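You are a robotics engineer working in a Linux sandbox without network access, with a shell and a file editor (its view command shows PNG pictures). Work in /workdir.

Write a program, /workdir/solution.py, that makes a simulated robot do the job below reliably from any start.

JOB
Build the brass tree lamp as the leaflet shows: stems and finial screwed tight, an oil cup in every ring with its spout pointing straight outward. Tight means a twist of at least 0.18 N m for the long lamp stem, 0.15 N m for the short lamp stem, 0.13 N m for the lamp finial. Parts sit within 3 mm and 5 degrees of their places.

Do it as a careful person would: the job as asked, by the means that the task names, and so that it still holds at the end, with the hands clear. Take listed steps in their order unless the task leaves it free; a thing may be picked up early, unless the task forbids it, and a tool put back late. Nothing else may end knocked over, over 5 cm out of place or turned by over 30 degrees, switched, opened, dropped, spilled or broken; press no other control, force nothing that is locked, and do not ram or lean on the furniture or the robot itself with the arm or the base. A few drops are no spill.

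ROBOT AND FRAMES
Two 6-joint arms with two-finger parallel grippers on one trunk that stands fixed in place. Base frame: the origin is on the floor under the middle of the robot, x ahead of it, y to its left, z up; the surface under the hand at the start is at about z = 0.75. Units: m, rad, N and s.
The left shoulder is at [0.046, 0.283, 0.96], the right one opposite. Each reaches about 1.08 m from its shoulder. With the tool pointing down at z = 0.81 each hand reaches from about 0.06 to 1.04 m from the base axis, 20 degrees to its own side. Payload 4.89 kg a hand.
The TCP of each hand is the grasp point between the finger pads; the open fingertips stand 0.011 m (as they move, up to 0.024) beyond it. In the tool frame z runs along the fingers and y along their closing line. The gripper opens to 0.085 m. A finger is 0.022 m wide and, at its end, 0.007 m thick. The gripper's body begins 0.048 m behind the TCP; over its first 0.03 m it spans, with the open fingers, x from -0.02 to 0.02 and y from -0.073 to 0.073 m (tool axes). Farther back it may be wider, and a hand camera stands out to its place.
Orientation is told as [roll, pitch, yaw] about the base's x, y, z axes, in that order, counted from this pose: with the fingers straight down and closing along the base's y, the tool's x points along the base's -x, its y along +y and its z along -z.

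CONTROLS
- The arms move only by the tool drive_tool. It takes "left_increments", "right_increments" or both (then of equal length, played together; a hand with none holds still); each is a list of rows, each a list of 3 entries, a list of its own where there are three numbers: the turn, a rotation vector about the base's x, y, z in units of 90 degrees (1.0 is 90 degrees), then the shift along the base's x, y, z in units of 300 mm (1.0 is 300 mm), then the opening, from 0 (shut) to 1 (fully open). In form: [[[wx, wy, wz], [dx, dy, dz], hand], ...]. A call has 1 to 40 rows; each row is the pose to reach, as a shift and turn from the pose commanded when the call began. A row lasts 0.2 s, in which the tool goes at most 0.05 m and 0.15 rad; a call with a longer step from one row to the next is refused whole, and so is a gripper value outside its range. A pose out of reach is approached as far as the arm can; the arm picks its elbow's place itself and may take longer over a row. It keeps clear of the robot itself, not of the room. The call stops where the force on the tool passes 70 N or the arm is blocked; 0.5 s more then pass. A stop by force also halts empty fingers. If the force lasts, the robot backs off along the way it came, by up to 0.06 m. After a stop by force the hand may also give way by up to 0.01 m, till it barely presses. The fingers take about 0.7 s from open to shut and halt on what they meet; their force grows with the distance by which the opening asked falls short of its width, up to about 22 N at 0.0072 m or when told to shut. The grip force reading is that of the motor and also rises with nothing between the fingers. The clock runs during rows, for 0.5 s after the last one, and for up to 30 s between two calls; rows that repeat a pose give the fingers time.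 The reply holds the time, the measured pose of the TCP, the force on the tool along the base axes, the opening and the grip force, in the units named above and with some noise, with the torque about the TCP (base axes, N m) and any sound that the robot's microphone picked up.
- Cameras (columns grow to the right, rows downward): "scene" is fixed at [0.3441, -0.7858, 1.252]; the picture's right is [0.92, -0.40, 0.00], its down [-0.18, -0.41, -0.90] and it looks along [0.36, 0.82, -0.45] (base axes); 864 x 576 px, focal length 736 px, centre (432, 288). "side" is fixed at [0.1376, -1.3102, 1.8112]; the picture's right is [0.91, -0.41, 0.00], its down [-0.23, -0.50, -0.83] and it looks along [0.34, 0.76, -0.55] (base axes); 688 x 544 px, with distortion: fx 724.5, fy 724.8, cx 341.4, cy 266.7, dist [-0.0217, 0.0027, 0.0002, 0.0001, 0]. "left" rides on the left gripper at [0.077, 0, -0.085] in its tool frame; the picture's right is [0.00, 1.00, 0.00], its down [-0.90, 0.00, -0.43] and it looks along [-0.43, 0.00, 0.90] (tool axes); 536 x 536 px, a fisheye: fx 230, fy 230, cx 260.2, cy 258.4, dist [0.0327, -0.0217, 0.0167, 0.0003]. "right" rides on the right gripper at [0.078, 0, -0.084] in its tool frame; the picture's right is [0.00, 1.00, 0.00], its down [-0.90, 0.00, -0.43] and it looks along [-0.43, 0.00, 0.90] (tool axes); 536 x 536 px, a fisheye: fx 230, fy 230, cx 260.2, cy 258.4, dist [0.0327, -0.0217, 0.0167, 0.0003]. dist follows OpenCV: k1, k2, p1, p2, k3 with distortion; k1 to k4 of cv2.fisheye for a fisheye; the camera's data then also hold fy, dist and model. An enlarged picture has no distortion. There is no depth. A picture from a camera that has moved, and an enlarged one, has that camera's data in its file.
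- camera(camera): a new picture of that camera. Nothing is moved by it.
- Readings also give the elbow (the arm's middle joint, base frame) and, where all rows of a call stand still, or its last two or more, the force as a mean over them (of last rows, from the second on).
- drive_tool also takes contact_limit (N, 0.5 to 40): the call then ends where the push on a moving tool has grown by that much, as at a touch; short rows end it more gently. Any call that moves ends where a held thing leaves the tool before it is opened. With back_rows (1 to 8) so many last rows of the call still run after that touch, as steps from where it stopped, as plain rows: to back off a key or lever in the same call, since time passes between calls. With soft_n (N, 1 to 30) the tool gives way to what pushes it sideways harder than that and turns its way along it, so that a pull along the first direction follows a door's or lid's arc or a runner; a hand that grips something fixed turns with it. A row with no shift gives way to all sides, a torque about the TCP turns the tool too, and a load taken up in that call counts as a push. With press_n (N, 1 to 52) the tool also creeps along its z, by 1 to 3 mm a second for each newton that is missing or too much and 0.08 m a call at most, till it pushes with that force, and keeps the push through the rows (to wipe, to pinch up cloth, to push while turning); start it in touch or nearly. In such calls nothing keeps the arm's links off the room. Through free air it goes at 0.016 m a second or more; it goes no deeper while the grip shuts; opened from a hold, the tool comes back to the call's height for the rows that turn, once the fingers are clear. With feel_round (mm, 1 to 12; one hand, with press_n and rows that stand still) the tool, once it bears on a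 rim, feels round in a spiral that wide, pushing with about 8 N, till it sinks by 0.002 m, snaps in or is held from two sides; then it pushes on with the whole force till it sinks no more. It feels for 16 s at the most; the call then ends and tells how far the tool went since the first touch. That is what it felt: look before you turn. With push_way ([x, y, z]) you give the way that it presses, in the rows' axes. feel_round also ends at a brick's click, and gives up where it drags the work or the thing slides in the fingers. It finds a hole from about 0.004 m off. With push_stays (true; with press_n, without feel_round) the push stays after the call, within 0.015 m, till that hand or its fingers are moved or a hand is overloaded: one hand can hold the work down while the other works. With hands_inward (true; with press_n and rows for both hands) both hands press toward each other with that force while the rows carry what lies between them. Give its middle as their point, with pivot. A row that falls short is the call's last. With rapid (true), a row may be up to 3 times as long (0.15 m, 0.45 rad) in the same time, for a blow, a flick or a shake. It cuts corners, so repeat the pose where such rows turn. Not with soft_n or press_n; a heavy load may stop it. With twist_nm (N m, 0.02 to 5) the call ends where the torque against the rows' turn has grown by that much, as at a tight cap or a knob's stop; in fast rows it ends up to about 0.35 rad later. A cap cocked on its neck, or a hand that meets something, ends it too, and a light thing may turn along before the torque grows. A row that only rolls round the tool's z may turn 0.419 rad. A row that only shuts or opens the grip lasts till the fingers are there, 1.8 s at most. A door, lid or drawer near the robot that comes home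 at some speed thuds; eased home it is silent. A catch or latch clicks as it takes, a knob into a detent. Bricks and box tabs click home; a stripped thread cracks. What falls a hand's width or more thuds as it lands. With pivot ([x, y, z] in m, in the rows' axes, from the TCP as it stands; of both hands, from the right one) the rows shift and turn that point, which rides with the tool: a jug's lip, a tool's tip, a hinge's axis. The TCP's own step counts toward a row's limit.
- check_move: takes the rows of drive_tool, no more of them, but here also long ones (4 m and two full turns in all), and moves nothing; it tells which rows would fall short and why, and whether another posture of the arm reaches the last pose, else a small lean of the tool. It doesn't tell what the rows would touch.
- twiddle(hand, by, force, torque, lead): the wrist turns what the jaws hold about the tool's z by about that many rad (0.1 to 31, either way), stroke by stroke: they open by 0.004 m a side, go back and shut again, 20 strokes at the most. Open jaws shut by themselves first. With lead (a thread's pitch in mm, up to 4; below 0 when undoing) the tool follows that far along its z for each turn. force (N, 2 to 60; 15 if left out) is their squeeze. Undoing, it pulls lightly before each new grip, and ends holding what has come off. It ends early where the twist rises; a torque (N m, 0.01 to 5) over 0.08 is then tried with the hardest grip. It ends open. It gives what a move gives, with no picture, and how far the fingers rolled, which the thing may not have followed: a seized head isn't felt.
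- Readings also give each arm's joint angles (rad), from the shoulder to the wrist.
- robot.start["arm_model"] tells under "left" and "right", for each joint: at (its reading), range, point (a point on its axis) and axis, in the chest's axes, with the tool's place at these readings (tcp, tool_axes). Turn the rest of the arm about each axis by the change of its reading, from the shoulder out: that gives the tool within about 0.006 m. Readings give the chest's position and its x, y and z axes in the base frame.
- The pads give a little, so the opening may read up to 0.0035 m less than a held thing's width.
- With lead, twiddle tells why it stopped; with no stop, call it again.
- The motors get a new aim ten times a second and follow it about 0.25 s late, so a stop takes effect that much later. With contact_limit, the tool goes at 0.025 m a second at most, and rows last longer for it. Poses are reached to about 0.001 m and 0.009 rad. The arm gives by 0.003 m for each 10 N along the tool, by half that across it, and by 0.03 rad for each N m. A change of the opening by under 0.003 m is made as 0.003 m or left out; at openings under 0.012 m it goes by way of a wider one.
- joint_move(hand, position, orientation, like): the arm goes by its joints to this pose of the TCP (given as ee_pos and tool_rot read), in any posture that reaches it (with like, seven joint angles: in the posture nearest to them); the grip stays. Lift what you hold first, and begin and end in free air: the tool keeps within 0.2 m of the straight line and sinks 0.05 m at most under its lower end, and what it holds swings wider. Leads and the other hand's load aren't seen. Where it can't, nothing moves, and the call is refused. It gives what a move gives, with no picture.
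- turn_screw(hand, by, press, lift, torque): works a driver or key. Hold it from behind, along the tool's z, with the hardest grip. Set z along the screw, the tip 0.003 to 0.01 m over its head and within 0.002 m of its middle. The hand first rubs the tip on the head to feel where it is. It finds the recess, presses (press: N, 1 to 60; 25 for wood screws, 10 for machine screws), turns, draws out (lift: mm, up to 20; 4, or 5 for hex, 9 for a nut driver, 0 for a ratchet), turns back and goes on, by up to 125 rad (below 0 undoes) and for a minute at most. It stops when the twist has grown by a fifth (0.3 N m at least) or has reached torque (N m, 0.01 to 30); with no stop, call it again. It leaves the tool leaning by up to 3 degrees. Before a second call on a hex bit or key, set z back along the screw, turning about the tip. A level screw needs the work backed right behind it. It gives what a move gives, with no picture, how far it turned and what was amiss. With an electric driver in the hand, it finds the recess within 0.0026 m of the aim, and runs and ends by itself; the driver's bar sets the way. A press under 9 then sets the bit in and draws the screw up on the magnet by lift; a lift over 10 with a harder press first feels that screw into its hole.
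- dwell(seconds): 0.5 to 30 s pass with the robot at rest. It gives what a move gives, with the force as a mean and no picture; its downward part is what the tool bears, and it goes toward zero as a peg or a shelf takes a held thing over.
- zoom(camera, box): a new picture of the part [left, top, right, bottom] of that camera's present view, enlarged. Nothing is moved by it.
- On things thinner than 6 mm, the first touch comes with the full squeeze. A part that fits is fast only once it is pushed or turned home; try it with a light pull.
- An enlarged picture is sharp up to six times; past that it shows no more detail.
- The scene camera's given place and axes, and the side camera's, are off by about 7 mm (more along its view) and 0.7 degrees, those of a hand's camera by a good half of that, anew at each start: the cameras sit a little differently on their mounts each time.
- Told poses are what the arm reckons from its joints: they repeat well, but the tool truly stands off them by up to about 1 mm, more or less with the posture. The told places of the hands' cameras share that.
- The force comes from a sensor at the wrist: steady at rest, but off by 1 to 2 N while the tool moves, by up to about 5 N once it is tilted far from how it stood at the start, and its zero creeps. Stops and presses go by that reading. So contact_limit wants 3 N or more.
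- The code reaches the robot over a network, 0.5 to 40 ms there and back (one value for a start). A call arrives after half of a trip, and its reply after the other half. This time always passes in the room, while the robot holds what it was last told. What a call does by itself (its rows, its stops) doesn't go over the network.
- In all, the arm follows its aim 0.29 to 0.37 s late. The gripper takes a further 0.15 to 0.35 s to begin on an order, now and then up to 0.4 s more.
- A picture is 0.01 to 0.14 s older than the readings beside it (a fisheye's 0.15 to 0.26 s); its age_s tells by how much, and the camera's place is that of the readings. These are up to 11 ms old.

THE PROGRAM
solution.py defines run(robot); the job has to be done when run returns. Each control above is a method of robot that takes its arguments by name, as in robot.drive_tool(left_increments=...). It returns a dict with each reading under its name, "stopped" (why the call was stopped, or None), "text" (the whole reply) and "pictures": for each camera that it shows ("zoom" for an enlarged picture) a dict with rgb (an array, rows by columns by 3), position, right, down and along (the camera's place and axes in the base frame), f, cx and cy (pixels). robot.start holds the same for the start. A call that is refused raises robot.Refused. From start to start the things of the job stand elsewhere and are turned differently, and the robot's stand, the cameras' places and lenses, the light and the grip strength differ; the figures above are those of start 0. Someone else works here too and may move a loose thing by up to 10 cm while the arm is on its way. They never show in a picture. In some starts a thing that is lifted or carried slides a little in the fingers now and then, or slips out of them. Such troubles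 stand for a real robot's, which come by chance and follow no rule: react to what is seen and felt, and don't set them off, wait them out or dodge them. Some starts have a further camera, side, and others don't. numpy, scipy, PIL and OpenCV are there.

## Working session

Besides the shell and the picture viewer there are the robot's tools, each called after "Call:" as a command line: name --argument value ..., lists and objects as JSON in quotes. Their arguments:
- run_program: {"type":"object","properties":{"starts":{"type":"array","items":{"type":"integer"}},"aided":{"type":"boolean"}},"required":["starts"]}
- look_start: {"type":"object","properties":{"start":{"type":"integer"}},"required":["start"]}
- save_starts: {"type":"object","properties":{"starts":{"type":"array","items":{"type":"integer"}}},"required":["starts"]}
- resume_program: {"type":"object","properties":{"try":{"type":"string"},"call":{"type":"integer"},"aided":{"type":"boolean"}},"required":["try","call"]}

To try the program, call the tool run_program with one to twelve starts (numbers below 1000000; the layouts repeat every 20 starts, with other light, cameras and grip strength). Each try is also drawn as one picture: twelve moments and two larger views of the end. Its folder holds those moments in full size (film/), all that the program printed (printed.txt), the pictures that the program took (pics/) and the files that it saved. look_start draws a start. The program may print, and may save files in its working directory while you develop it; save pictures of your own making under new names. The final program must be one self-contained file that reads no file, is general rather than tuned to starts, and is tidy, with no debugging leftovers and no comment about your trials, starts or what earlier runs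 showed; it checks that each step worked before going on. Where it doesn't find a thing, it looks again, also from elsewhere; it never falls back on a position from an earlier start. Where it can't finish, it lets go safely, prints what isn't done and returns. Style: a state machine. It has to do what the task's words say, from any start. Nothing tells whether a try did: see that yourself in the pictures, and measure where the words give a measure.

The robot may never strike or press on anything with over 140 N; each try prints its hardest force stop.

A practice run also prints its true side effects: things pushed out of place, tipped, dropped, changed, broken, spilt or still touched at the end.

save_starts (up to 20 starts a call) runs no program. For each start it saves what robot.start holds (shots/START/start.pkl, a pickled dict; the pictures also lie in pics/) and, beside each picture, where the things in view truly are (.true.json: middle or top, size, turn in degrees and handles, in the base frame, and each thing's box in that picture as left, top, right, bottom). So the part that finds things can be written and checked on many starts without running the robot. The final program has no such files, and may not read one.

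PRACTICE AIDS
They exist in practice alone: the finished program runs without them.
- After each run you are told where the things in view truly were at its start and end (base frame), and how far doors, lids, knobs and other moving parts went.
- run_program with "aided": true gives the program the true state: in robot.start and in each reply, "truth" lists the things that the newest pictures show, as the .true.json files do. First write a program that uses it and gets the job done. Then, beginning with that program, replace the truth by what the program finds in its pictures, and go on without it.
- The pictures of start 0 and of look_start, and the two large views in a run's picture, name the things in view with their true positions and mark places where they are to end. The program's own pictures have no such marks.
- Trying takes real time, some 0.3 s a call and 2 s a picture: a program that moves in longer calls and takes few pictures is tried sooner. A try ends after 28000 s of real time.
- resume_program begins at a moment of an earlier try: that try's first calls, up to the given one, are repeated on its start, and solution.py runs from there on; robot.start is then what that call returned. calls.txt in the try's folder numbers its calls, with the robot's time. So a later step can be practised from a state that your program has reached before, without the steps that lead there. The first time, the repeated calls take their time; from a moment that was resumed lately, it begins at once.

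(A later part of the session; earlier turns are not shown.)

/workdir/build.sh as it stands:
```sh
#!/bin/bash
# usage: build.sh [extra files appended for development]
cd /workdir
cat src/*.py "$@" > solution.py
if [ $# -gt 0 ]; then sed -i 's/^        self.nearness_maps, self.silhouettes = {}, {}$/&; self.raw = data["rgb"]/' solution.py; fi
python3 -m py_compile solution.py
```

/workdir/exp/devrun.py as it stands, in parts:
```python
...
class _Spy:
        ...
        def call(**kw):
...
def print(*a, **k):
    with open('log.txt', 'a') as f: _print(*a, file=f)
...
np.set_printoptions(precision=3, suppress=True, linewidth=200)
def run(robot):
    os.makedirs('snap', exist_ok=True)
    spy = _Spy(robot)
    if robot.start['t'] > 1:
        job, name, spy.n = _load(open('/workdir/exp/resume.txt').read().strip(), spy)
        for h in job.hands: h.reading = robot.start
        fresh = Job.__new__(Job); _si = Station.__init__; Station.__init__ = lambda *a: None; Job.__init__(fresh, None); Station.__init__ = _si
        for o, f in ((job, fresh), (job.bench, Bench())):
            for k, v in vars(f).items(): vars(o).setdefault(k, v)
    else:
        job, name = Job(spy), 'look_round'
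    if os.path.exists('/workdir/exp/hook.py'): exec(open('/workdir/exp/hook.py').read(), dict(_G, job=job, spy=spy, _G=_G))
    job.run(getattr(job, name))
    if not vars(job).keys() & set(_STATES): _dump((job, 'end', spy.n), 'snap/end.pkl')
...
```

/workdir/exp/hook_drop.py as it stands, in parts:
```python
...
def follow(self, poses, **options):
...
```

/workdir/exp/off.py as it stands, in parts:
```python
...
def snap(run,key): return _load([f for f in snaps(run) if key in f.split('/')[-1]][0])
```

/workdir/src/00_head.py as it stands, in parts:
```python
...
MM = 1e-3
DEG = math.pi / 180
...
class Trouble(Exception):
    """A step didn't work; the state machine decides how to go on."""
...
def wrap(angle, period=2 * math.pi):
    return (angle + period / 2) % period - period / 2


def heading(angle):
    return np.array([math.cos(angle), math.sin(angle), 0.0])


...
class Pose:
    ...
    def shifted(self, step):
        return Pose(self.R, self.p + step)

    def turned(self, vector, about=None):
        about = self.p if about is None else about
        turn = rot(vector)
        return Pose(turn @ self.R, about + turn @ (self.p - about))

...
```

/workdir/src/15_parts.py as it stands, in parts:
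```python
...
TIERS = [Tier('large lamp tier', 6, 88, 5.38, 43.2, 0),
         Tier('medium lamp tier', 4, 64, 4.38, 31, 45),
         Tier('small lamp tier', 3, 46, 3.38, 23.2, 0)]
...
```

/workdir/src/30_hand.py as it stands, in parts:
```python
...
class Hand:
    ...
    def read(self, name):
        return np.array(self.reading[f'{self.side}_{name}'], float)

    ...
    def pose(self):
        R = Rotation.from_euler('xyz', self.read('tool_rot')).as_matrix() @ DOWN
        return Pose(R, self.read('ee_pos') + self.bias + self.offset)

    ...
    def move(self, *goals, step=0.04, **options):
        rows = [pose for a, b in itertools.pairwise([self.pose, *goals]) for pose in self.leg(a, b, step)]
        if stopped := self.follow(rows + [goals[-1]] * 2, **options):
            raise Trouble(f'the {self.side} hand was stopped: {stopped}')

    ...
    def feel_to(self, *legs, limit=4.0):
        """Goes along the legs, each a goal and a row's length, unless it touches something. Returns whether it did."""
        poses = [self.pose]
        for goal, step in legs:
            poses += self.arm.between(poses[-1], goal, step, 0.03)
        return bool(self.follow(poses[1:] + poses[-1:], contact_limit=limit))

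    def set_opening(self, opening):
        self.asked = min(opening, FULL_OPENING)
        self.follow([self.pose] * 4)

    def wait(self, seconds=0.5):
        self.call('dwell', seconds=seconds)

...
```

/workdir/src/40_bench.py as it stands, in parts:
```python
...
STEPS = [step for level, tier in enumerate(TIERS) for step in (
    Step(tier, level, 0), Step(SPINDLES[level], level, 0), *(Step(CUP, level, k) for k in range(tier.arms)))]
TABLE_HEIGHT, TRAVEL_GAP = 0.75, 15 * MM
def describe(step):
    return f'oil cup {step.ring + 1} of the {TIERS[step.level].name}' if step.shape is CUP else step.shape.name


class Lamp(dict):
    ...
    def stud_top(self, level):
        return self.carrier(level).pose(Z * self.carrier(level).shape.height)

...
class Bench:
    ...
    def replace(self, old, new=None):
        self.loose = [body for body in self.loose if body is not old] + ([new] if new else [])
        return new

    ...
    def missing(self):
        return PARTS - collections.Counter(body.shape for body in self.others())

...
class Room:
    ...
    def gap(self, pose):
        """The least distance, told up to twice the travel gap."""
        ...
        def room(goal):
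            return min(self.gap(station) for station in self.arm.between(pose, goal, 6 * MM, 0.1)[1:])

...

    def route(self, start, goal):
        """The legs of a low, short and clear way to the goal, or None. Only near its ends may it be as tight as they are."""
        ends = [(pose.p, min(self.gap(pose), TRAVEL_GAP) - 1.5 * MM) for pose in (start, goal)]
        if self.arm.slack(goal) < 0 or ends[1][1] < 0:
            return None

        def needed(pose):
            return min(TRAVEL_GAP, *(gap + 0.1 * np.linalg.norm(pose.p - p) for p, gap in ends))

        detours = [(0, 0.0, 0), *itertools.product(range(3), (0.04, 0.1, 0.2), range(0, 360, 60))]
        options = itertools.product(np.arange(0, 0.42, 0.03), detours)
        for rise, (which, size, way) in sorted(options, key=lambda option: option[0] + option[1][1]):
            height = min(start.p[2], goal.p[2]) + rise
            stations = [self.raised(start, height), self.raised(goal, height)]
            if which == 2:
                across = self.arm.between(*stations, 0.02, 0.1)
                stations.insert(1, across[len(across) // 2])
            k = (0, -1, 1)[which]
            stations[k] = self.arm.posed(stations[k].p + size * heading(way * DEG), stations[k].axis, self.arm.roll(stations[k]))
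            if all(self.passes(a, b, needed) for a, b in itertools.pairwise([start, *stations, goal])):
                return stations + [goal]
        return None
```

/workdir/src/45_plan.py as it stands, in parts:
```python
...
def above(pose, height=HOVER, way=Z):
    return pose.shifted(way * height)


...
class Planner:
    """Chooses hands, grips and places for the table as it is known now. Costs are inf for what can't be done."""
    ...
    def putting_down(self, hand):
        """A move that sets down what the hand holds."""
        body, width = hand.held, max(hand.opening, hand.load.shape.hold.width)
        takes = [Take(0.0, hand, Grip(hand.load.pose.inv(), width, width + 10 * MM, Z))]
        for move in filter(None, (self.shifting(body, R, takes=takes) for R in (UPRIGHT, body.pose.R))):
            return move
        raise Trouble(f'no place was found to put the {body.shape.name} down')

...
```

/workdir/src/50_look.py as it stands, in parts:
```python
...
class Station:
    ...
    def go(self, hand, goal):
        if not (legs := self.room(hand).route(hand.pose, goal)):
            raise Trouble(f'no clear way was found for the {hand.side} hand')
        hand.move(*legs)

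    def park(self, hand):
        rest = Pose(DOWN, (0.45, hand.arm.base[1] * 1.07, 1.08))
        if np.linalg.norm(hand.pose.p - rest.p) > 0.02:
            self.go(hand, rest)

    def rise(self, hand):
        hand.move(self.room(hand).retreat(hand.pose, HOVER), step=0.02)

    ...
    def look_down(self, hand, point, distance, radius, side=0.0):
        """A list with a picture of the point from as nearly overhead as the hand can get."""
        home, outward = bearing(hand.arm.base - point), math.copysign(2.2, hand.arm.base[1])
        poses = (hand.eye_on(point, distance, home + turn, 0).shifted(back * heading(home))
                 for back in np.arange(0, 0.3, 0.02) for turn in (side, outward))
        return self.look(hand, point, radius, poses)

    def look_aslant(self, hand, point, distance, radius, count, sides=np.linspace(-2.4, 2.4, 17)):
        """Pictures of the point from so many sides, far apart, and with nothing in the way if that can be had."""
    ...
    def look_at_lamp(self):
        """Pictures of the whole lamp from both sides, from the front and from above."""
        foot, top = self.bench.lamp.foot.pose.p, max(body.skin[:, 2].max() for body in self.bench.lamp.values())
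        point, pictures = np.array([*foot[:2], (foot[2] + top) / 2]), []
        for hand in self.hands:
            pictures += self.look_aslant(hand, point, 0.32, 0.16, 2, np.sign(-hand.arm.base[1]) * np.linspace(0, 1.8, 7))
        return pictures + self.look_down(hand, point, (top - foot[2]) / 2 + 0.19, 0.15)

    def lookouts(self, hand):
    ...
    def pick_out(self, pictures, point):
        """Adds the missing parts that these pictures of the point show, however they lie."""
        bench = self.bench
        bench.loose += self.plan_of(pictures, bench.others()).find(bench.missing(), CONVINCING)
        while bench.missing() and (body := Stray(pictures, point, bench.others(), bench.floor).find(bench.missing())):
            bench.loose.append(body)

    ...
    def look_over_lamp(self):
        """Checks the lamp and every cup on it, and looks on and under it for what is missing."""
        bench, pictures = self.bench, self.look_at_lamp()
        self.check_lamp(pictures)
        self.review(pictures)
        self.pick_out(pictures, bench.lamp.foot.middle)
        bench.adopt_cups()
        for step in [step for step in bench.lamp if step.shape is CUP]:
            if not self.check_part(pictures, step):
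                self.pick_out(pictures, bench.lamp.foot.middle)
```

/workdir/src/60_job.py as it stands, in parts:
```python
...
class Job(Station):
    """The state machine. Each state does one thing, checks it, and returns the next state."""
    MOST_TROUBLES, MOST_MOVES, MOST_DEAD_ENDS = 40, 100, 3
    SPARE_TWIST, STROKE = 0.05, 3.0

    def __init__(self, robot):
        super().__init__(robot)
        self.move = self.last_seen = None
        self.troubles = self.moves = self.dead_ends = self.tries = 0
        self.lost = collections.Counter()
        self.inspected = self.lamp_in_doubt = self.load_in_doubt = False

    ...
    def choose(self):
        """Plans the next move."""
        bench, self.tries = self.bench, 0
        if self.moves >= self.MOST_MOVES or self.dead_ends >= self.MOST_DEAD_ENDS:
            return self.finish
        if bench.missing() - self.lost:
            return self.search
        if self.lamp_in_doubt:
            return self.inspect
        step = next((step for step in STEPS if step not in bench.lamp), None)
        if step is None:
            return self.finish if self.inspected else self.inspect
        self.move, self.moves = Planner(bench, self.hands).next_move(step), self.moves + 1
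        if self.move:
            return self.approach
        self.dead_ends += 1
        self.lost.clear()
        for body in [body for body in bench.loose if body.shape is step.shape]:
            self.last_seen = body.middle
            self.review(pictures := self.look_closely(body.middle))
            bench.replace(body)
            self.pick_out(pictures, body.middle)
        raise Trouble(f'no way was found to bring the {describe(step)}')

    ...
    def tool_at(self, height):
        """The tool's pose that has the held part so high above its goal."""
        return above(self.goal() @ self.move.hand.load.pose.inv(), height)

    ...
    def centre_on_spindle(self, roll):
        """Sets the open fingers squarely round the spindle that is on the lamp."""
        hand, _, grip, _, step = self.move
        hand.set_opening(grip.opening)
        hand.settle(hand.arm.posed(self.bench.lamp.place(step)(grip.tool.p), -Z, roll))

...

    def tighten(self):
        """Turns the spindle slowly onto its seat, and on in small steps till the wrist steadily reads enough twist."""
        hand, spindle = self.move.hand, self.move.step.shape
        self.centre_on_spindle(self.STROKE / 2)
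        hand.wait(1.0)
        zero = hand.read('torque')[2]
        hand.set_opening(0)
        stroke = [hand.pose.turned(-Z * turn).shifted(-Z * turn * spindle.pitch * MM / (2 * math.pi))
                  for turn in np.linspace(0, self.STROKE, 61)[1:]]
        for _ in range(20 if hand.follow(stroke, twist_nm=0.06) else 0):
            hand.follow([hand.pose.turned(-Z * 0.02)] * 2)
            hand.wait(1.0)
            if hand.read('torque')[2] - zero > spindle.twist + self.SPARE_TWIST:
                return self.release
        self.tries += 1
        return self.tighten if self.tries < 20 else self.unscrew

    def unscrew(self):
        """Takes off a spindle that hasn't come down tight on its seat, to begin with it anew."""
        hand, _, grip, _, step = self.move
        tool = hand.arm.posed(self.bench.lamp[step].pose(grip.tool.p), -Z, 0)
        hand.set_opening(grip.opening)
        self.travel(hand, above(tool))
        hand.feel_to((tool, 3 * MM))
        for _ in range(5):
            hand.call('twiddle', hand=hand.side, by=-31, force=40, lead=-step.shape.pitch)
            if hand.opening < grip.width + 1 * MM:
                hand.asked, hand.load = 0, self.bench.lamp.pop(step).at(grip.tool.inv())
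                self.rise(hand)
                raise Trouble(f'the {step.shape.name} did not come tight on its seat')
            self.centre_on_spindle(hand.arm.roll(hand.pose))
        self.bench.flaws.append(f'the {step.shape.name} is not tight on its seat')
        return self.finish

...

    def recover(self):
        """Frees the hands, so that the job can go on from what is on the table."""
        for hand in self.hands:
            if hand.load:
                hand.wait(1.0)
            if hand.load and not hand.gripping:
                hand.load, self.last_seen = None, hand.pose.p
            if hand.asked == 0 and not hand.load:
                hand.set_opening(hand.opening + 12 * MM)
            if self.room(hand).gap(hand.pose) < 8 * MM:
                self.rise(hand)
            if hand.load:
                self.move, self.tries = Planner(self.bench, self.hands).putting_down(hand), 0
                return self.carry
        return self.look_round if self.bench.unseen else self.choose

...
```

View /workdir/v/a.png

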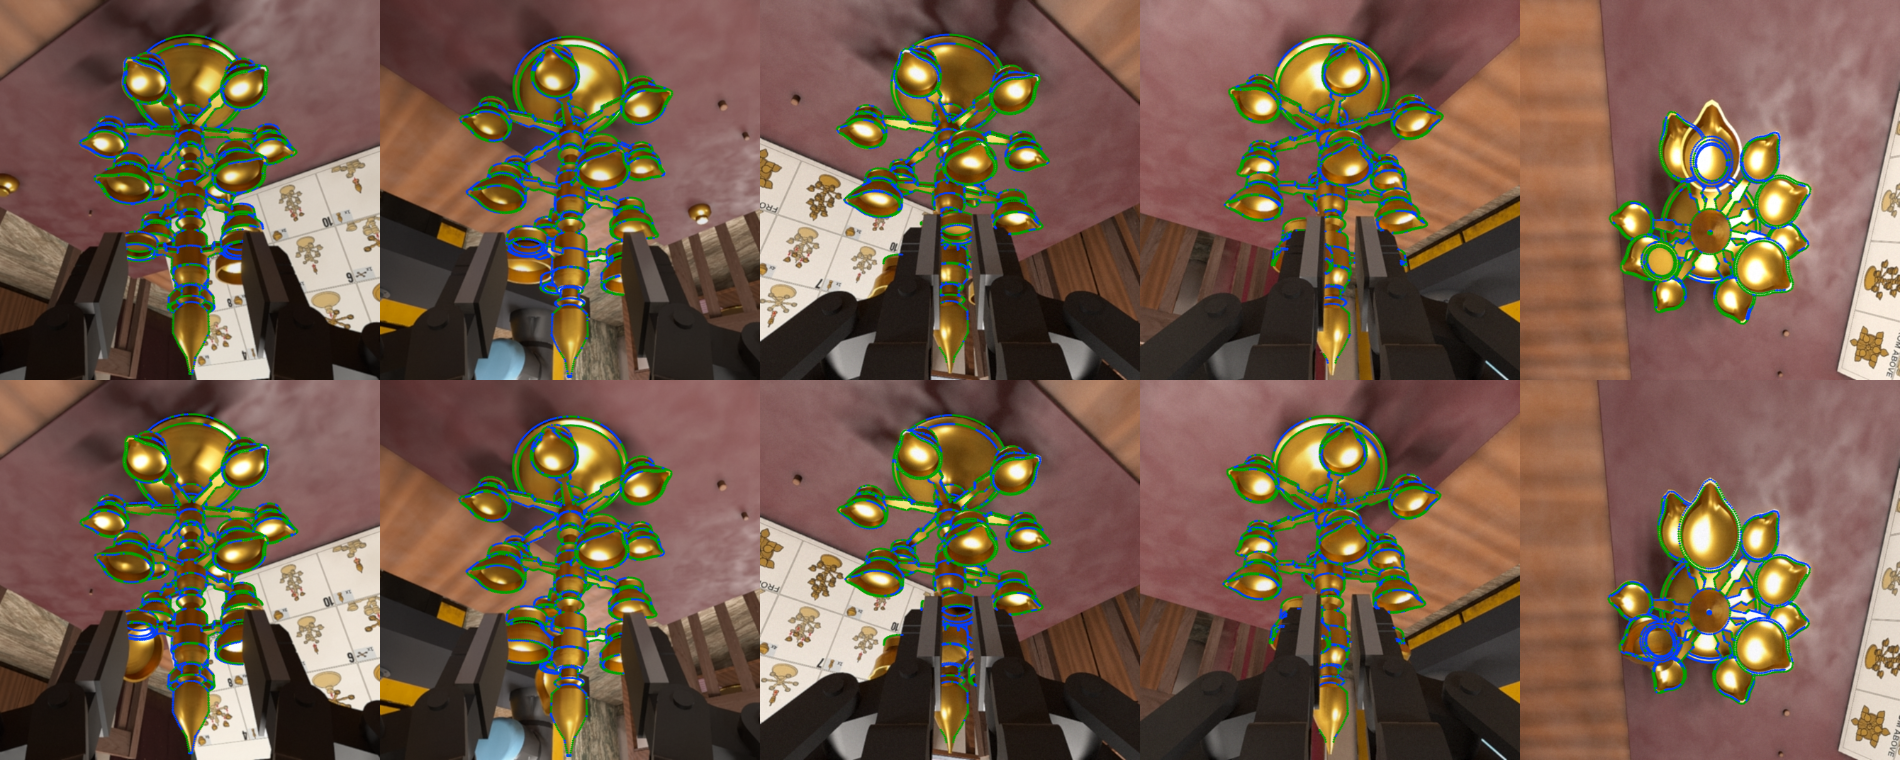

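```bash
cd /workdir && cp -r src /tmp/src_ctx4 && python - <<'EOF'
import re
def sub(f,a,b):
    s=open(f).read(); assert s.count(a)==1,(f,a,s.count(a)); open(f,'w').write(s.replace(a,b))
J='src/60_job.py'
s=open(J).read()
a=s.index('    def tighten(self):'); b=s.index('    def unscrew(self):')
s=s[:a]+'''    def tighten(self):
        """Turns the spindle slowly onto its seat, and on in short strokes till the wrist feels enough twist."""
        hand, spindle = self.move.hand, self.move.step.shape
        self.centre_on_spindle(self.STROKE / 2)
        hand.set_opening(0)
        stroke = [hand.pose.turned(-Z * turn).shifted(-Z * turn * spindle.pitch * MM / (2 * math.pi))
                  for turn in np.linspace(0, self.STROKE, 61)[1:]]
        for _ in range(4 if hand.follow(stroke, twist_nm=0.06) else 0):
            self.centre_on_spindle(0)
            stopped = hand.call('twiddle', hand=hand.side, by=0.3, force=60, lead=spindle.pitch,
                                torque=spindle.twist + self.SPARE_TWIST)
            if stopped and 'torque asked' in stopped:
                return self.release
        self.tries += 1
        return self.tighten if self.tries < 20 else self.unscrew

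'''+s[b:]
open(J,'w').write(s)
sub(J,"SPARE_TWIST, STROKE = 0.05, 3.0","SPARE_TWIST, STROKE = 0.1, 3.0")
sub(J,"self.troubles = self.moves = self.dead_ends = self.tries = 0","self.troubles = self.moves = self.dead_ends = self.tries = self.setbacks = 0")
sub(J,"""        bench, self.tries = self.bench, 0
        if self.moves""","""        bench, self.tries, self.setbacks = self.bench, 0, 0
        self.lost &= bench.missing()
        if self.moves""")
s=open(J).read()
a=s.index('    def recover(self):'); b=s.index('def run(robot)')
s=s[:a]+'''    def free(self, hand):
        """Opens a shut hand, after lowering what it still holds till that rests on something."""
        if hand.load and hand.gripping:
            hand.feel_to((above(hand.pose, TABLE_HEIGHT - hand.pose.p[2]), 4 * MM))
        if hand.load:
            hand.load, self.last_seen = None, hand.pose.p
        if hand.asked == 0:
            hand.set_opening(hand.opening + 12 * MM)

    def recover(self):
        """Frees the hands, so that the job can go on from what is on the table."""
        self.setbacks += 1
        for hand in self.hands:
            if hand.load:
                hand.wait(1.0)
            if not (hand.load and hand.gripping) or self.setbacks > self.MOST_SETBACKS:
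                self.free(hand)
            if self.room(hand).gap(hand.pose) < 8 * MM:
                self.rise(hand)
            if hand.load:
                self.move, self.tries = Planner(self.bench, self.hands).putting_down(hand), 0
                return self.carry
        return self.look_round if self.bench.unseen else self.choose

    def finish(self):
        """Sets down what is still held, takes the hands clear, and tells what isn't done."""
        for hand in self.hands:
            with contextlib.suppress(Trouble):
                self.free(hand)
                if self.room(hand).gap(hand.pose) < TRAVEL_GAP:
                    self.rise(hand)
                self.park(hand)
        undone = self.bench.flaws + [f'the {describe(step)} is not mounted' for step in STEPS if step not in self.bench.lamp]
        print('Not done: ' + '; '.join(undone) + '.' if undone else 'The lamp is built.')
        return None


'''+s[b:]
open(J,'w').write(s)
sub(J,"MOST_TROUBLES, MOST_MOVES, MOST_DEAD_ENDS = 40, 100, 3","MOST_TROUBLES, MOST_MOVES, MOST_DEAD_ENDS, MOST_SETBACKS = 40, 100, 3, 3")
B='src/40_bench.py'
sub(B,"def route(self, start, goal):","def route(self, start, goal, margin=TRAVEL_GAP):")
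sub(B,"min(self.gap(pose), TRAVEL_GAP) - 1.5 * MM)","min(self.gap(pose), margin) - 1.5 * MM)")
sub(B,"return min(TRAVEL_GAP, *(gap","return min(margin, *(gap")
L='src/50_look.py'
sub(L,"""        if not (legs := self.room(hand).route(hand.pose, goal)):
            raise Trouble(f'no clear way was found for the {hand.side} hand')
        hand.move(*legs)
""","""        \"\"\"Takes the hand to the goal; slowly, if there is only a narrow way.\"\"\"
        for margin, step in ((TRAVEL_GAP, 0.04), (4 * MM, 0.015)):
            if legs := self.room(hand).route(hand.pose, goal, margin):
                return hand.move(*legs, step=step)
        raise Trouble(f'no clear way was found for the {hand.side} hand')
""")
sub(L,"""        point, pictures = np.array([*foot[:2], (foot[2] + top) / 2]), []
        for hand in self.hands:
            pictures += self.look_aslant(hand, point, 0.32, 0.16, 2, np.sign(-hand.arm.base[1]) * np.linspace(0, 1.8, 7))
        return pictures + self.look_down(hand, point, (top - foot[2]) / 2 + 0.19, 0.15)
""","""        point, pictures = np.array([*foot[:2], 0.3 * foot[2] + 0.7 * top]), []
        for hand in self.hands:
            pictures += self.look_aslant(hand, point, 0.3, 0.17, 2, np.sign(-hand.arm.base[1]) * np.linspace(0, 1.8, 7))
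        return pictures + self.look_down(hand, point, top - point[2] + 0.19, 0.13)
""")
s=open(L).read().replace("self.pick_out(pictures, bench.lamp.foot.middle)","self.pick_out(pictures, bench.lamp.stud_top(0))");open(L,'w').write(s)
EOF
cat >> exp/devrun.py <<'EOF'
def _judge(spy):
    T = {}
    for cam in ('scene', 'left', 'right'):
        for t in spy.robot.camera(camera=cam).get('truth') or []:
            T[(t['name'], tuple(t['centre']))] = t
    tiers = {t['name']: t for t in T.values() if 'tier' in t['name']}
    if not tiers: return
    out = []
    for c in (t for t in T.values() if 'cup' in t['name']):
        best = None
        for sh in TIERS:
            if sh.name in tiers:
                t = tiers[sh.name]; y0 = t['yaw'] + {6: 30, 4: 45, 3: _SMALL}[sh.arms]
                foot = next(x for x in T.values() if 'foot' in x['name'])
                for k in range(sh.arms):
                    a = y0 * DEG + k * sh.period
                    d = np.array(c['centre']) - np.array([*foot['centre'][:2], t['centre'][2] + 0.008]) - sh.reach * heading(a)
                    if best is None or np.linalg.norm(d) < best[0]: best = np.linalg.norm(d), wrap(c['yaw'] * DEG - a) / DEG, c['tilt'], sh.arms
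        out.append(best)
    print('JUDGE', [(t['name'][:6], t['yaw'], t['tilt'], t['centre'][2]) for t in T.values() if 'cup' not in t['name']])
    print('JUDGE cups', len(out), ' '.join('%d:%.0f/%.0f/%.0f' % (n, d / MM, y, t) for d, y, t, n in sorted(out, key=lambda o: -o[3])))
_SMALL = 0
_run = run
def run(robot):
    _run(robot)
    _judge(_Spy(robot))
EOF
cat > exp/sm.sh <<'EOF'
#!/bin/bash
# summary of the runs with this number
for d in /workdir/runs/$1_start*; do echo "== $(basename $d) $(grep -E '^\[' $d/log.txt | tail -1)"
grep -E "^[a-zA-Z]|SOUND|DROP|stray: seeds [1-9]" $d/log.txt | cut -c1-${2:-190}
grep -c "twiddle.*'by': 0.3" $d/log.txt | sed 's/^/short twiddles: /'; done
EOF
chmod +x exp/sm.sh; ./build.sh exp/devrun.py; cat > exp/r1b.py <<'EOF'
exec(open('/workdir/exp/off.py').read())
job,_,_=snap('018_start3','0187_carry')
h=job.move.hand; print([l.p for l in job.room(h).route(h.pose,job.tool_at(45*MM),4*MM)])
EOF
python exp/r1b.py
```

```text
[array([ 0.705, -0.105,  0.896]), array([0.649, 0.06 , 0.896]), array([0.674, 0.213, 0.896]), array([0.674, 0.213, 0.836])]
```

Call:
run_program --starts '[7,9,11,12]' --aided true

```text
start 7: the program ran to its end; ended at 1807 s after 540 calls; force stops 0; side effects: none; picture: runs/021_start7/film.png
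truly, at the start (base frame, m): lamp foot middle [0.67, 0.0, 0.81], turned -90.0 degrees; oil cup middle [0.575, -0.159, 0.772], turned -90.0 degrees; oil cup middle [0.575, -0.234, 0.772], turned -90.0 degrees; oil cup middle [0.575, -0.309, 0.772], turned -90.0 degrees; large lamp tier middle [0.65, 0.305, 0.767], turned 0.0 degrees; oil cup middle [0.649, -0.159, 0.772], turned -90.0 degrees; oil cup middle [0.649, -0.234, 0.772], turned -90.0 degrees; medium lamp tier middle [0.81, 0.165, 0.767], turned -70.0 degrees; oil cup middle [0.575, -0.384, 0.772], turned -90.0 degrees; oil cup middle [0.649, -0.309, 0.772], turned -90.0 degrees; oil cup middle [0.649, -0.384, 0.772], turned -90.0 degrees; oil cup middle [0.723, -0.159, 0.772], turned -90.0 degrees; small lamp tier middle [0.841, 0.348, 0.767], turned -75.0 degrees; oil cup middle [0.723, -0.234, 0.772], turned -90.0 degrees; oil cup middle [0.723, -0.309, 0.772], turned -90.0 degrees; oil cup middle [0.723, -0.384, 0.772], turned -90.0 degrees
truly, at the end (base frame, m): lamp foot middle [0.67, 0.0, 0.81], turned -90.0 degrees; oil cup middle [0.625, 0.08, 0.85], turned 120.0 degrees; oil cup middle [0.646, -0.043, 1.004], turned -120.0 degrees; oil cup middle [0.623, 0.048, 0.936], turned 135.0 degrees; large lamp tier middle [0.671, 0.0, 0.842], turned -30.0 degrees; oil cup middle [0.763, 0.0, 0.85], turned 0.0 degrees; oil cup middle [0.579, -0.001, 0.85], turned -180.0 degrees; medium lamp tier middle [0.671, 0.0, 0.928], turned -90.0 degrees; oil cup middle [0.721, 0.0, 1.004], turned 0.0 degrees; oil cup middle [0.717, -0.079, 0.85], turned -60.0 degrees; oil cup middle [0.622, -0.049, 0.936], turned -135.0 degrees; oil cup middle [0.717, 0.08, 0.85], turned 60.0 degrees; small lamp tier middle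 [0.682, 0.0, 0.996], turned -90.0 degrees; oil cup middle [0.626, -0.08, 0.85], turned -120.0 degrees; oil cup middle [0.719, 0.048, 0.936], turned 45.0 degrees; oil cup middle [0.719, -0.05, 0.936], turned -46.0 degrees

start 9: the program ran to its end; ended at 1897 s after 543 calls; force stops 0; side effects: none; picture: runs/021_start9/film.png
truly, at the start (base frame, m): lamp foot middle [0.69, 0.169, 0.81], turned -90.0 degrees; oil cup middle [0.625, -0.009, 0.772], turned -90.0 degrees; oil cup middle [0.625, -0.084, 0.772], turned -90.0 degrees; oil cup middle [0.625, -0.159, 0.772], turned -90.0 degrees; large lamp tier middle [0.7, 0.455, 0.767], turned 0.0 degrees; oil cup middle [0.699, -0.009, 0.772], turned -90.0 degrees; oil cup middle [0.699, -0.084, 0.772], turned -90.0 degrees; medium lamp tier middle [0.86, 0.315, 0.767], turned -70.0 degrees; oil cup middle [0.625, -0.234, 0.772], turned -90.0 degrees; oil cup middle [0.699, -0.159, 0.772], turned -90.0 degrees; oil cup middle [0.699, -0.234, 0.772], turned -90.0 degrees; oil cup middle [0.773, -0.009, 0.772], turned -90.0 degrees; small lamp tier middle [0.891, 0.498, 0.767], turned -75.0 degrees; oil cup middle [0.773, -0.084, 0.772], turned -90.0 degrees; oil cup middle [0.773, -0.159, 0.772], turned -90.0 degrees; oil cup middle [0.773, -0.234, 0.772], turned -90.0 degrees
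truly, at the end (base frame, m): lamp foot middle [0.69, 0.169, 0.81], turned -90.0 degrees; oil cup middle [0.736, 0.249, 0.85], turned 59.0 degrees; oil cup middle [0.644, 0.089, 0.85], turned -120.0 degrees; oil cup middle [0.642, 0.216, 0.936], turned 136.0 degrees; large lamp tier middle [0.69, 0.169, 0.842], turned -30.0 degrees; oil cup middle [0.783, 0.169, 0.85], turned 0.0 degrees; oil cup middle [0.597, 0.169, 0.85], turned 180.0 degrees; medium lamp tier middle [0.69, 0.169, 0.928], turned -89.0 degrees; oil cup middle [0.74, 0.167, 1.004], turned -2.0 degrees; oil cup middle [0.738, 0.218, 0.936], turned 46.0 degrees; oil cup middle [0.739, 0.121, 0.936], turned -44.0 degrees; oil cup middle [0.644, 0.249, 0.85], turned 120.0 degrees; small lamp tier middle [0.702, 0.168, 0.996], turned -92.0 degrees; oil cup middle [0.736, 0.088, 0.85], turned -60.0 degrees; oil cup middle [0.642, 0.121, 0.936], turned -134.0 degrees; oil cup middle [0.666, 0.214, 1.004], turned 117.0 degrees

start 11: the program ran to its end; ended at 1632 s after 458 calls; force stops 0; side effects: none; picture: runs/021_start11/film.png
truly, at the start (base frame, m): lamp foot middle [0.67, 0.05, 0.81], turned -90.0 degrees; oil cup middle [0.575, -0.109, 0.772], turned -90.0 degrees; oil cup middle [0.575, -0.184, 0.772], turned -90.0 degrees; oil cup middle [0.575, -0.259, 0.772], turned -90.0 degrees; large lamp tier middle [0.65, 0.355, 0.767], turned 0.0 degrees; oil cup middle [0.649, -0.109, 0.772], turned -90.0 degrees; oil cup middle [0.649, -0.184, 0.772], turned -90.0 degrees; medium lamp tier middle [0.81, 0.215, 0.767], turned -70.0 degrees; oil cup middle [0.575, -0.334, 0.772], turned -90.0 degrees; oil cup middle [0.649, -0.259, 0.772], turned -90.0 degrees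; oil cup middle [0.649, -0.334, 0.772], turned -90.0 degrees; oil cup middle [0.723, -0.109, 0.772], turned -90.0 degrees; small lamp tier middle [0.841, 0.398, 0.767], turned -75.0 degrees; oil cup middle [0.723, -0.184, 0.772], turned -90.0 degrees; oil cup middle [0.723, -0.259, 0.772], turned -90.0 degrees; oil cup middle [0.723, -0.334, 0.772], turned -90.0 degrees
truly, at the end (base frame, m): lamp foot middle [0.67, 0.05, 0.81], turned -90.0 degrees; oil cup middle [0.624, 0.129, 0.85], turned 120.0 degrees; oil cup middle [0.717, -0.029, 0.85], turned -59.0 degrees; oil cup middle [0.623, 0.0, 0.936], turned -133.0 degrees; large lamp tier middle [0.67, 0.05, 0.842], turned -30.0 degrees; oil cup middle [0.762, 0.05, 0.85], turned 0.0 degrees; oil cup middle [0.578, 0.049, 0.85], turned -180.0 degrees; medium lamp tier middle [0.67, 0.05, 0.928], turned -88.0 degrees; oil cup middle [0.646, 0.006, 1.004], turned -119.0 degrees; oil cup middle [0.716, 0.1, 0.936], turned 47.0 degrees; oil cup middle [0.72, 0.003, 0.936], turned -43.0 degrees; oil cup middle [0.716, 0.13, 0.85], turned 60.0 degrees; small lamp tier middle [0.681, 0.051, 0.996], turned -89.0 degrees; oil cup middle [0.624, -0.03, 0.85], turned -119.0 degrees; oil cup middle [0.621, 0.097, 0.936], turned 137.0 degrees; oil cup middle [0.72, 0.051, 1.004], turned 1.0 degrees

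start 12: the program ran to its end; ended at 1645 s after 479 calls; force stops 0; side effects: none; picture: runs/021_start12/film.png
truly, at the start (base frame, m): lamp foot middle [0.67, 0.05, 0.81], turned -90.0 degrees; oil cup middle [0.575, -0.109, 0.772], turned -90.0 degrees; oil cup middle [0.575, -0.184, 0.772], turned -90.0 degrees; oil cup middle [0.575, -0.259, 0.772], turned -90.0 degrees; large lamp tier middle [0.65, 0.355, 0.767], turned 0.0 degrees; oil cup middle [0.649, -0.109, 0.772], turned -90.0 degrees; oil cup middle [0.649, -0.184, 0.772], turned -90.0 degrees; medium lamp tier middle [0.81, 0.215, 0.767], turned -70.0 degrees; oil cup middle [0.575, -0.334, 0.772], turned -90.0 degrees; oil cup middle [0.649, -0.259, 0.772], turned -90.0 degrees; oil cup middle [0.649, -0.334, 0.772], turned -90.0 degrees; oil cup middle [0.723, -0.109, 0.772], turned -90.0 degrees; small lamp tier middle [0.841, 0.398, 0.767], turned -75.0 degrees; oil cup middle [0.723, -0.184, 0.772], turned -90.0 degrees; oil cup middle [0.723, -0.259, 0.772], turned -90.0 degrees; oil cup middle [0.723, -0.334, 0.772], turned -90.0 degrees
truly, at the end (base frame, m): lamp foot middle [0.67, 0.05, 0.81], turned -90.0 degrees; oil cup middle [0.626, 0.13, 0.85], turned 119.0 degrees; oil cup middle [0.716, -0.03, 0.85], turned -61.0 degrees; oil cup middle [0.623, 0.002, 0.936], turned -135.0 degrees; large lamp tier middle [0.671, 0.05, 0.842], turned -31.0 degrees; oil cup middle [0.762, 0.049, 0.85], turned -1.0 degrees; oil cup middle [0.578, 0.052, 0.85], turned 179.0 degrees; medium lamp tier middle [0.671, 0.05, 0.928], turned -90.0 degrees; oil cup middle [0.645, 0.093, 1.004], turned 121.0 degrees; oil cup middle [0.718, 0.099, 0.936], turned 45.0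 degrees; oil cup middle [0.719, 0.002, 0.936], turned -45.0 degrees; oil cup middle [0.717, 0.13, 0.85], turned 59.0 degrees; small lamp tier middle [0.682, 0.05, 0.996], turned -89.0 degrees; oil cup middle [0.624, -0.029, 0.85], turned -121.0 degrees; oil cup middle [0.623, 0.099, 0.936], turned 135.0 degrees; oil cup middle [0.721, 0.051, 1.004], turned 0.0 degrees
```

```bash
cd /workdir && sed -i 's/^_SMALL = 0/_SMALL = 90/' exp/devrun.py && exp/sm.sh 021
```

```text
== 021_start11 [454 t=1597 cpu=224] finish
The lamp is built.
JUDGE [('lamp f', -90.0, 0, 0.81), ('large ', -30.0, 0, 0.842), ('medium', -88.0, 0, 0.928), ('small ', -89.0, 0, 0.996)]
JUDGE cups 12 6:3/0/0 6:4/1/0 6:4/0/0 6:4/0/0 6:4/0/0 6:4/1/0 4:5/0/0 4:4/0/0 4:5/0/0 4:4/0/0 3:25/-30/0 3:25/-30/0
short twiddles: 3
== 021_start12 [475 t=1610 cpu=188] finish
The lamp is built.
JUDGE [('lamp f', -90.0, 0, 0.81), ('large ', -31.0, 0, 0.842), ('medium', -90.0, 0, 0.928), ('small ', -89.0, 0, 0.996)]
JUDGE cups 12 6:3/0/0 6:5/0/0 6:4/0/0 6:4/0/0 6:5/0/0 6:4/0/0 4:3/0/0 4:5/0/0 4:5/0/0 4:4/0/0 3:26/-30/0 3:25/-31/0
short twiddles: 3
== 021_start7 [536 t=1773 cpu=220] finish
approach: the long lamp stem is not where it was
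grasp: the right hand was stopped: stopped in row 5 (right hand): the held thing left the tool; the commanded pose is now the measured one
    stray: seeds 309 views 4 ('oil cup', array([ 0.559, -0.244,  0.771]), 'tilt 56 agr 0.71 like 0.91') 3s
grasp: the right hand was stopped: stopped in row 5 (right hand): the held thing left the tool; the commanded pose is now the measured one
The lamp is built.
JUDGE [('lamp f', -90.0, 0, 0.81), ('large ', -30.0, 0, 0.842), ('medium', -90.0, 0, 0.928), ('small ', -90.0, 0, 0.996)]
JUDGE cups 12 6:4/0/0 6:5/0/0 6:3/0/0 6:4/0/0 6:5/0/0 6:4/0/0 4:3/0/0 4:5/0/0 4:5/0/0 4:6/-1/0 3:24/-30/0 3:26/-30/0
short twiddles: 4
== 021_start9 [539 t=1862 cpu=215] finish
The lamp is built.
JUDGE [('lamp f', -90.0, 0, 0.81), ('large ', -30.0, 0, 0.842), ('medium', -89.0, 0, 0.928), ('small ', -92.0, 0, 0.996)]
JUDGE cups 12 6:4/-1/0 6:4/0/0 6:5/0/0 6:5/0/0 6:4/0/0 6:5/0/0 4:3/0/0 4:5/0/0 4:5/0/0 4:4/0/0 3:25/-30/0 3:26/-31/0
short twiddles: 12
```

View /workdir/runs/021_start7/film.png

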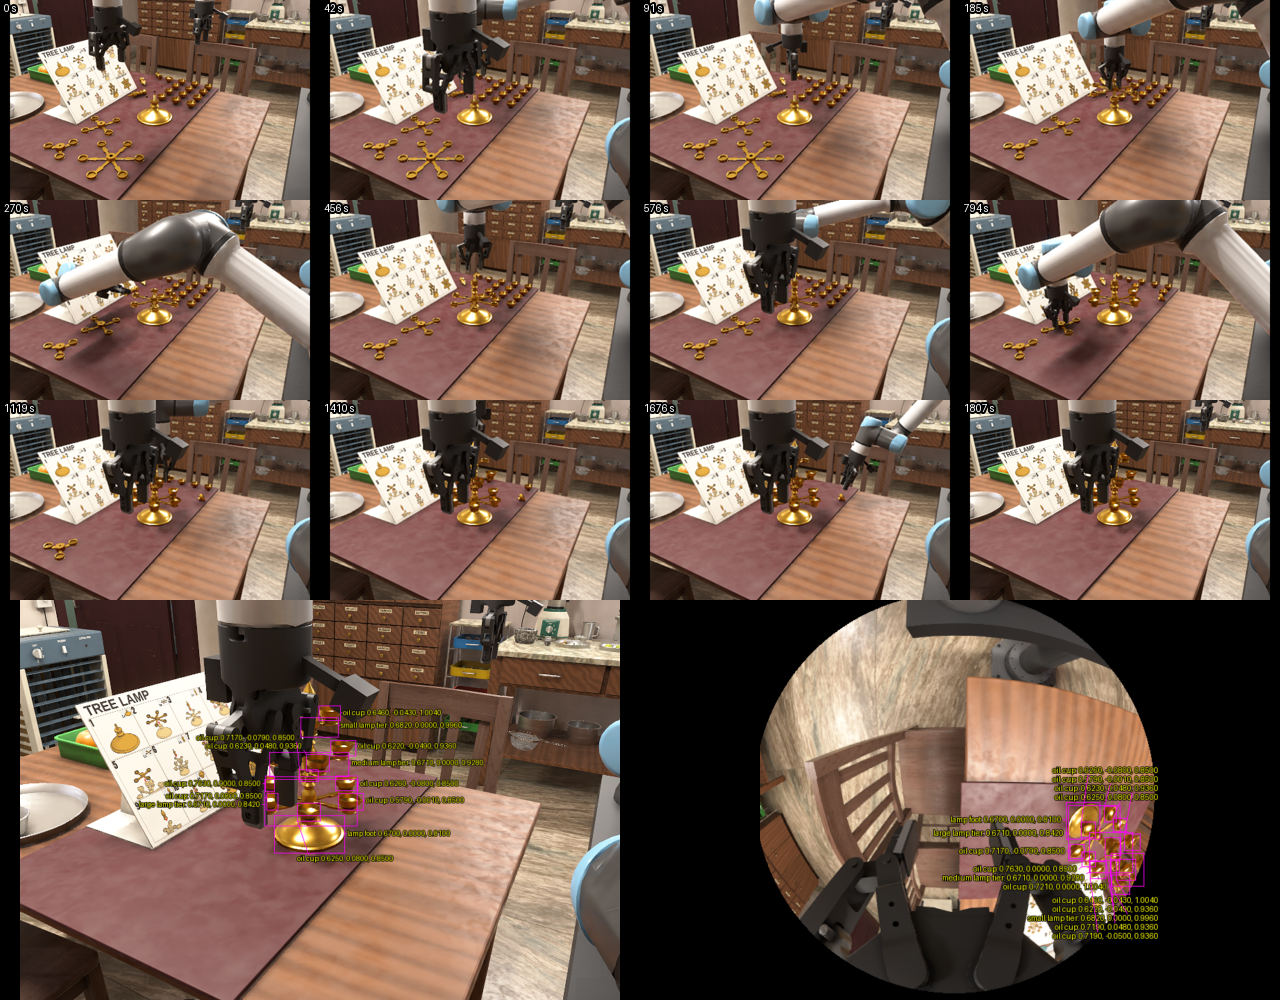

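```bash
cd /workdir && sed -i 's/ - sh.reach \* heading(a)$/ - sh.reach * heading(a) - 0.0043 * heading(c["yaw"] * DEG)/' exp/devrun.py && for s in 9 7; do awk '/\] (screw|tighten)$/{p=1} /\] choose$/{p=0} p' runs/021_start$s/log.txt | grep -v -E "release|felt" | sed -e "s/'hand': //; s/'force': //; s/'lead': //; s/'torque': //; s/the twist at the wrist rose to the torque asked for/ROSE/g; s/stopped in row/row/; s/the torque grew by the amount asked//" | cut -c1-150 | grep -v "'by': [12][0-9]\|'by': 31\|'by': 4.7"; done
```

```text
[120 t=338 cpu=61] screw
    #126 twiddle {'left', 'by': 4.5327412287183435, 10, 1.5, 0.08} -> None | fingers rolled: 4.538 strokes: 3
[130 t=442 cpu=61] tighten
    #137 l 20 rows {'twist_nm': 0.06} -> row 6 (left hand):  F[-0.4 -0.1  0. ] T[ 0.07  0.01 -0.08] op 28.2
    #140 twiddle {'left', 'by': 0.3, 60, 1.5, 0.28} -> None | fingers rolled: 0.297 strokes: 1
    #145 twiddle {'left', 'by': 0.3, 60, 1.5, 0.28} -> ROSE | fingers rolled: 0.0 strokes: 2 stopped: ROSE
[147 t=502 cpu=61] check
    lamp: shift [-0.3   0.   -0.61] yaws [0.] agr [0.85 0.71 0.56]
    seated long lamp stem off [ 0.32  0.28 -1.12] tilt 0.2 turn 0.0 agr 0.61
[280 t=870 cpu=101] screw
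    #286 twiddle {'left', 'by': 4.881741228718344, 10, 1.25, 0.08} -> None | fingers rolled: 4.887 strokes: 3
[290 t=974 cpu=101] tighten
    #297 l 20 rows {'twist_nm': 0.06} -> row 4 (left hand):  F[ 0.2  0.4 -0.3] T[-0.01  0.03 -0.08] op 27.2
    #302 twiddle {'left', 'by': 0.3, 60, 1.25, 0.25} -> None | fingers rolled: 0.297 strokes: 1
    #307 twiddle {'left', 'by': 0.3, 60, 1.25, 0.25} -> None | fingers rolled: 0.297 strokes: 1
    #312 twiddle {'left', 'by': 0.3, 60, 1.25, 0.25} -> None | fingers rolled: 0.297 strokes: 1
    #317 twiddle {'left', 'by': 0.3, 60, 1.25, 0.25} -> None | fingers rolled: 0.297 strokes: 1
[317 t=1056 cpu=102] tighten
    #321 l 40 rows {'twist_nm': 0.06} -> row 2 (left hand):  F[0.9 0.7 0.1] T[-0.08 -0.02 -0.22] op 28.2
    #326 twiddle {'left', 'by': 0.3, 60, 1.25, 0.25} -> None | fingers rolled: 0.297 strokes: 1
    #329 twiddle {'left', 'by': 0.3, 60, 1.25, 0.25} -> None | fingers rolled: 0.297 strokes: 2
    #334 twiddle {'left', 'by': 0.3, 60, 1.25, 0.25} -> ROSE | fingers rolled: 0.0 strokes: 2 stopped: ROSE
[336 t=1125 cpu=102] check
    lamp: shift [ 0.2   0.01 -0.5 ] yaws [-0.2 46.1] agr [0.81 0.71 0.63 0.68 0.58]
    seated short lamp stem off [-0.04 -0.06 -1.11] tilt 0.1 turn 0.0 agr 0.65
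[439 t=1422 cpu=143] screw
    #448 twiddle {'left', 'by': 1.3911118430775158, 10, 1.0, 0.08} -> None | fingers rolled: 1.396 strokes: 2
[452 t=1585 cpu=143] tighten
    #460 l 20 rows {'twist_nm': 0.06} -> row 5 (left hand):  F[-0.1  0.2  0.1] T[-0.05 -0.05 -0.09] op 25.3
    #465 twiddle {'left', 'by': 0.3, 60, 1.0, 0.23} -> None | fingers rolled: 0.297 strokes: 1
    #470 twiddle {'left', 'by': 0.3, 60, 1.0, 0.23} -> None | fingers rolled: 0.297 strokes: 2
    #475 twiddle {'left', 'by': 0.3, 60, 1.0, 0.23} -> ROSE | fingers rolled: 0.0 strokes: 2 stopped: ROSE
[477 t=1675 cpu=143] check
    lamp: shift [-0.04 -0.01 -0.68] yaws [-0.8 45.4 -1.5] agr [0.78 0.61 0.72 0.57 0.62 0.67 0.64]
    seated lamp finial off [ 0.11  0.12 -0.35] tilt 0.1 turn 0.0 agr 0.69
[110 t=312 cpu=59] screw
    #116 twiddle {'left', 'by': 4.5327412287183435, 10, 1.5, 0.08} -> None | fingers rolled: 4.538 strokes: 3
[120 t=414 cpu=59] tighten
    #125 l 20 rows {'twist_nm': 0.06} -> row 7 (left hand):  F[0.  0.1 0.4] T[ 0.   -0.01 -0.08] op 27.5
    #128 twiddle {'left', 'by': 0.3, 60, 1.5, 0.28} -> ROSE | fingers rolled: 0.0 strokes: 2 stopped: ROSE
[130 t=456 cpu=59] check
    lamp: shift [-0.18 -0.02 -0.35] yaws [0.1] agr [0.87 0.72 0.64]
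    seated long lamp stem off [ 0.03 -0.27 -0.48] tilt 0.3 turn 0.0 agr 0.72
[287 t=883 cpu=106] screw
[297 t=984 cpu=106] tighten
    #304 r 20 rows {'twist_nm': 0.06} -> row 7 (right hand):  F[0.6 0.4 0.8] T[-0.05  0.13 -0.05] op 27.2
    #307 twiddle {'right', 'by': 0.3, 60, 1.25, 0.25} -> ROSE | fingers rolled: 0.157 strokes: 2 stopped: ROSE
[309 t=1032 cpu=107] check
    lamp: shift [-0.11  0.   -0.43] yaws [ 0.  44.6] agr [0.85 0.74 0.67 0.77 0.52]
    seated short lamp stem off [ 0.03 -0.07 -0.87] tilt 0.0 turn 0.0 agr 0.72
[427 t=1346 cpu=143] screw
    #438 twiddle {'right', 'by': 1.3911118430775158, 10, 1.0, 0.08} -> None | fingers rolled: 1.396 strokes: 2
[442 t=1509 cpu=143] tighten
    #449 r 40 rows {'twist_nm': 0.06} -> row 40 (right hand):  F[ 0.5  0.4 -0.1] T[-0.06  0.06 -0.01] op 25.8
    #454 twiddle {'right', 'by': 0.3, 60, 1.0, 0.23} -> None | fingers rolled: 0.297 strokes: 1
    #459 twiddle {'right', 'by': 0.3, 60, 1.0, 0.23} -> ROSE | fingers rolled: 0.017 strokes: 2 stopped: ROSE
[461 t=1569 cpu=143] check
    lamp: shift [ 0.2  -0.04 -0.42] yaws [-0.  44.6 -0.2] agr [0.84 0.69 0.72 0.65 0.67 0.73 0.64]
    seated lamp finial off [ 0.03 -0.05 -0.53] tilt 0.1 turn -0.0 agr 0.67
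```

```bash
cd /workdir && cat > exp/hook.py <<'EOF'
def yaws(hand):
    r = spy.robot.camera(camera='scene'); spy.n += 1
    return [(t['name'][:6], t.get('yaw')) for t in r.get('truth', []) if 'tier' in t['name'] or 'foot' in t['name']]
def stroke(hand, turn, row, twist=None):
    y0 = hand.pose.yaw; pitch = job.move.step.shape.pitch
    n = max(1, int(round(abs(turn) / row)))
    poses = [hand.pose.turned(-Z * t).shifted(-Z * t * pitch * MM / (2 * math.pi)) for t in np.linspace(0, turn, n + 1)[1:]]
    s = hand.follow(poses, **({'twist_nm': twist} if twist else {}))
    print(f'  stroke {turn} row {row} twist {twist}: stopped {bool(s)} turned {wrap(y0 - hand.pose.yaw):.3f} F {hand.read("contact_force")} T {hand.read("torque")} op {hand.opening / MM:.1f} gf {hand.read("gripper_force")}')
    return s
def tighten(self):
    hand = self.move.hand
    self.centre_on_spindle(self.STROKE / 2)
    hand.wait(1.0); hand.set_opening(0); print(yaws(hand))
    stroke(hand, 3.0, 0.05, 0.06)
    print(yaws(hand))
    self.centre_on_spindle(1.4); hand.set_opening(0)
    for k in range(22):
        stroke(hand, 0.1, 0.05)
        if k % 5 == 4: print(yaws(hand))
    return None
Job.tighten = tighten
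EOF
echo /workdir/runs/021_start9/snap/0290_tighten.pkl > exp/resume.txt; ./build.sh exp/devrun.py
```

```text
(no output)
```

Call:
resume_program --try "021_start9" --call 290 --aided true

```text
start 9: the program ran to its end; ended at 1041 s after 44 calls; force stops 0; side effects: gl stem1 is still touched; picture: runs/022_start9/film.png
truly, at the start (base frame, m): lamp foot middle [0.69, 0.169, 0.81], turned -90.0 degrees; oil cup middle [0.625, -0.009, 0.772], turned -90.0 degrees; oil cup middle [0.625, -0.084, 0.772], turned -90.0 degrees; oil cup middle [0.625, -0.159, 0.772], turned -90.0 degrees; large lamp tier middle [0.7, 0.455, 0.767], turned 0.0 degrees; oil cup middle [0.699, -0.009, 0.772], turned -90.0 degrees; oil cup middle [0.699, -0.084, 0.772], turned -90.0 degrees; medium lamp tier middle [0.86, 0.315, 0.767], turned -70.0 degrees; oil cup middle [0.625, -0.234, 0.772], turned -90.0 degrees; oil cup middle [0.699, -0.159, 0.772], turned -90.0 degrees; oil cup middle [0.699, -0.234, 0.772], turned -90.0 degrees; oil cup middle [0.773, -0.009, 0.772], turned -90.0 degrees; small lamp tier middle [0.891, 0.498, 0.767], turned -75.0 degrees; oil cup middle [0.773, -0.084, 0.772], turned -90.0 degrees; oil cup middle [0.773, -0.159, 0.772], turned -90.0 degrees; oil cup middle [0.773, -0.234, 0.772], turned -90.0 degrees
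truly, at the end (base frame, m): lamp foot middle [0.69, 0.169, 0.81], turned -91.0 degrees; oil cup middle [0.737, 0.248, 0.85], turned 59.0 degrees; oil cup middle [0.643, 0.089, 0.85], turned -121.0 degrees; oil cup middle [0.625, -0.159, 0.772], turned -90.0 degrees; large lamp tier middle [0.69, 0.169, 0.842], turned -30.0 degrees; oil cup middle [0.783, 0.169, 0.85], turned 0.0 degrees; oil cup middle [0.597, 0.169, 0.85], turned 179.0 degrees; medium lamp tier middle [0.69, 0.169, 0.928], turned -92.0 degrees; oil cup middle [0.625, -0.234, 0.772], turned -90.0 degrees; oil cup middle [0.699, -0.159, 0.772], turned -90.0 degrees; oil cup middle [0.699, -0.234, 0.772], turned -90.0 degrees; oil cup middle [0.645, 0.249, 0.85], turned 120.0 degrees; small lamp tier middle [0.891, 0.498, 0.767], turned -75.0 degrees; oil cup middle [0.735, 0.088, 0.85], turned -60.0 degrees; oil cup middle [0.773, -0.159, 0.772], turned -90.0 degrees; oil cup middle [0.773, -0.234, 0.772], turned -90.0 degrees
```

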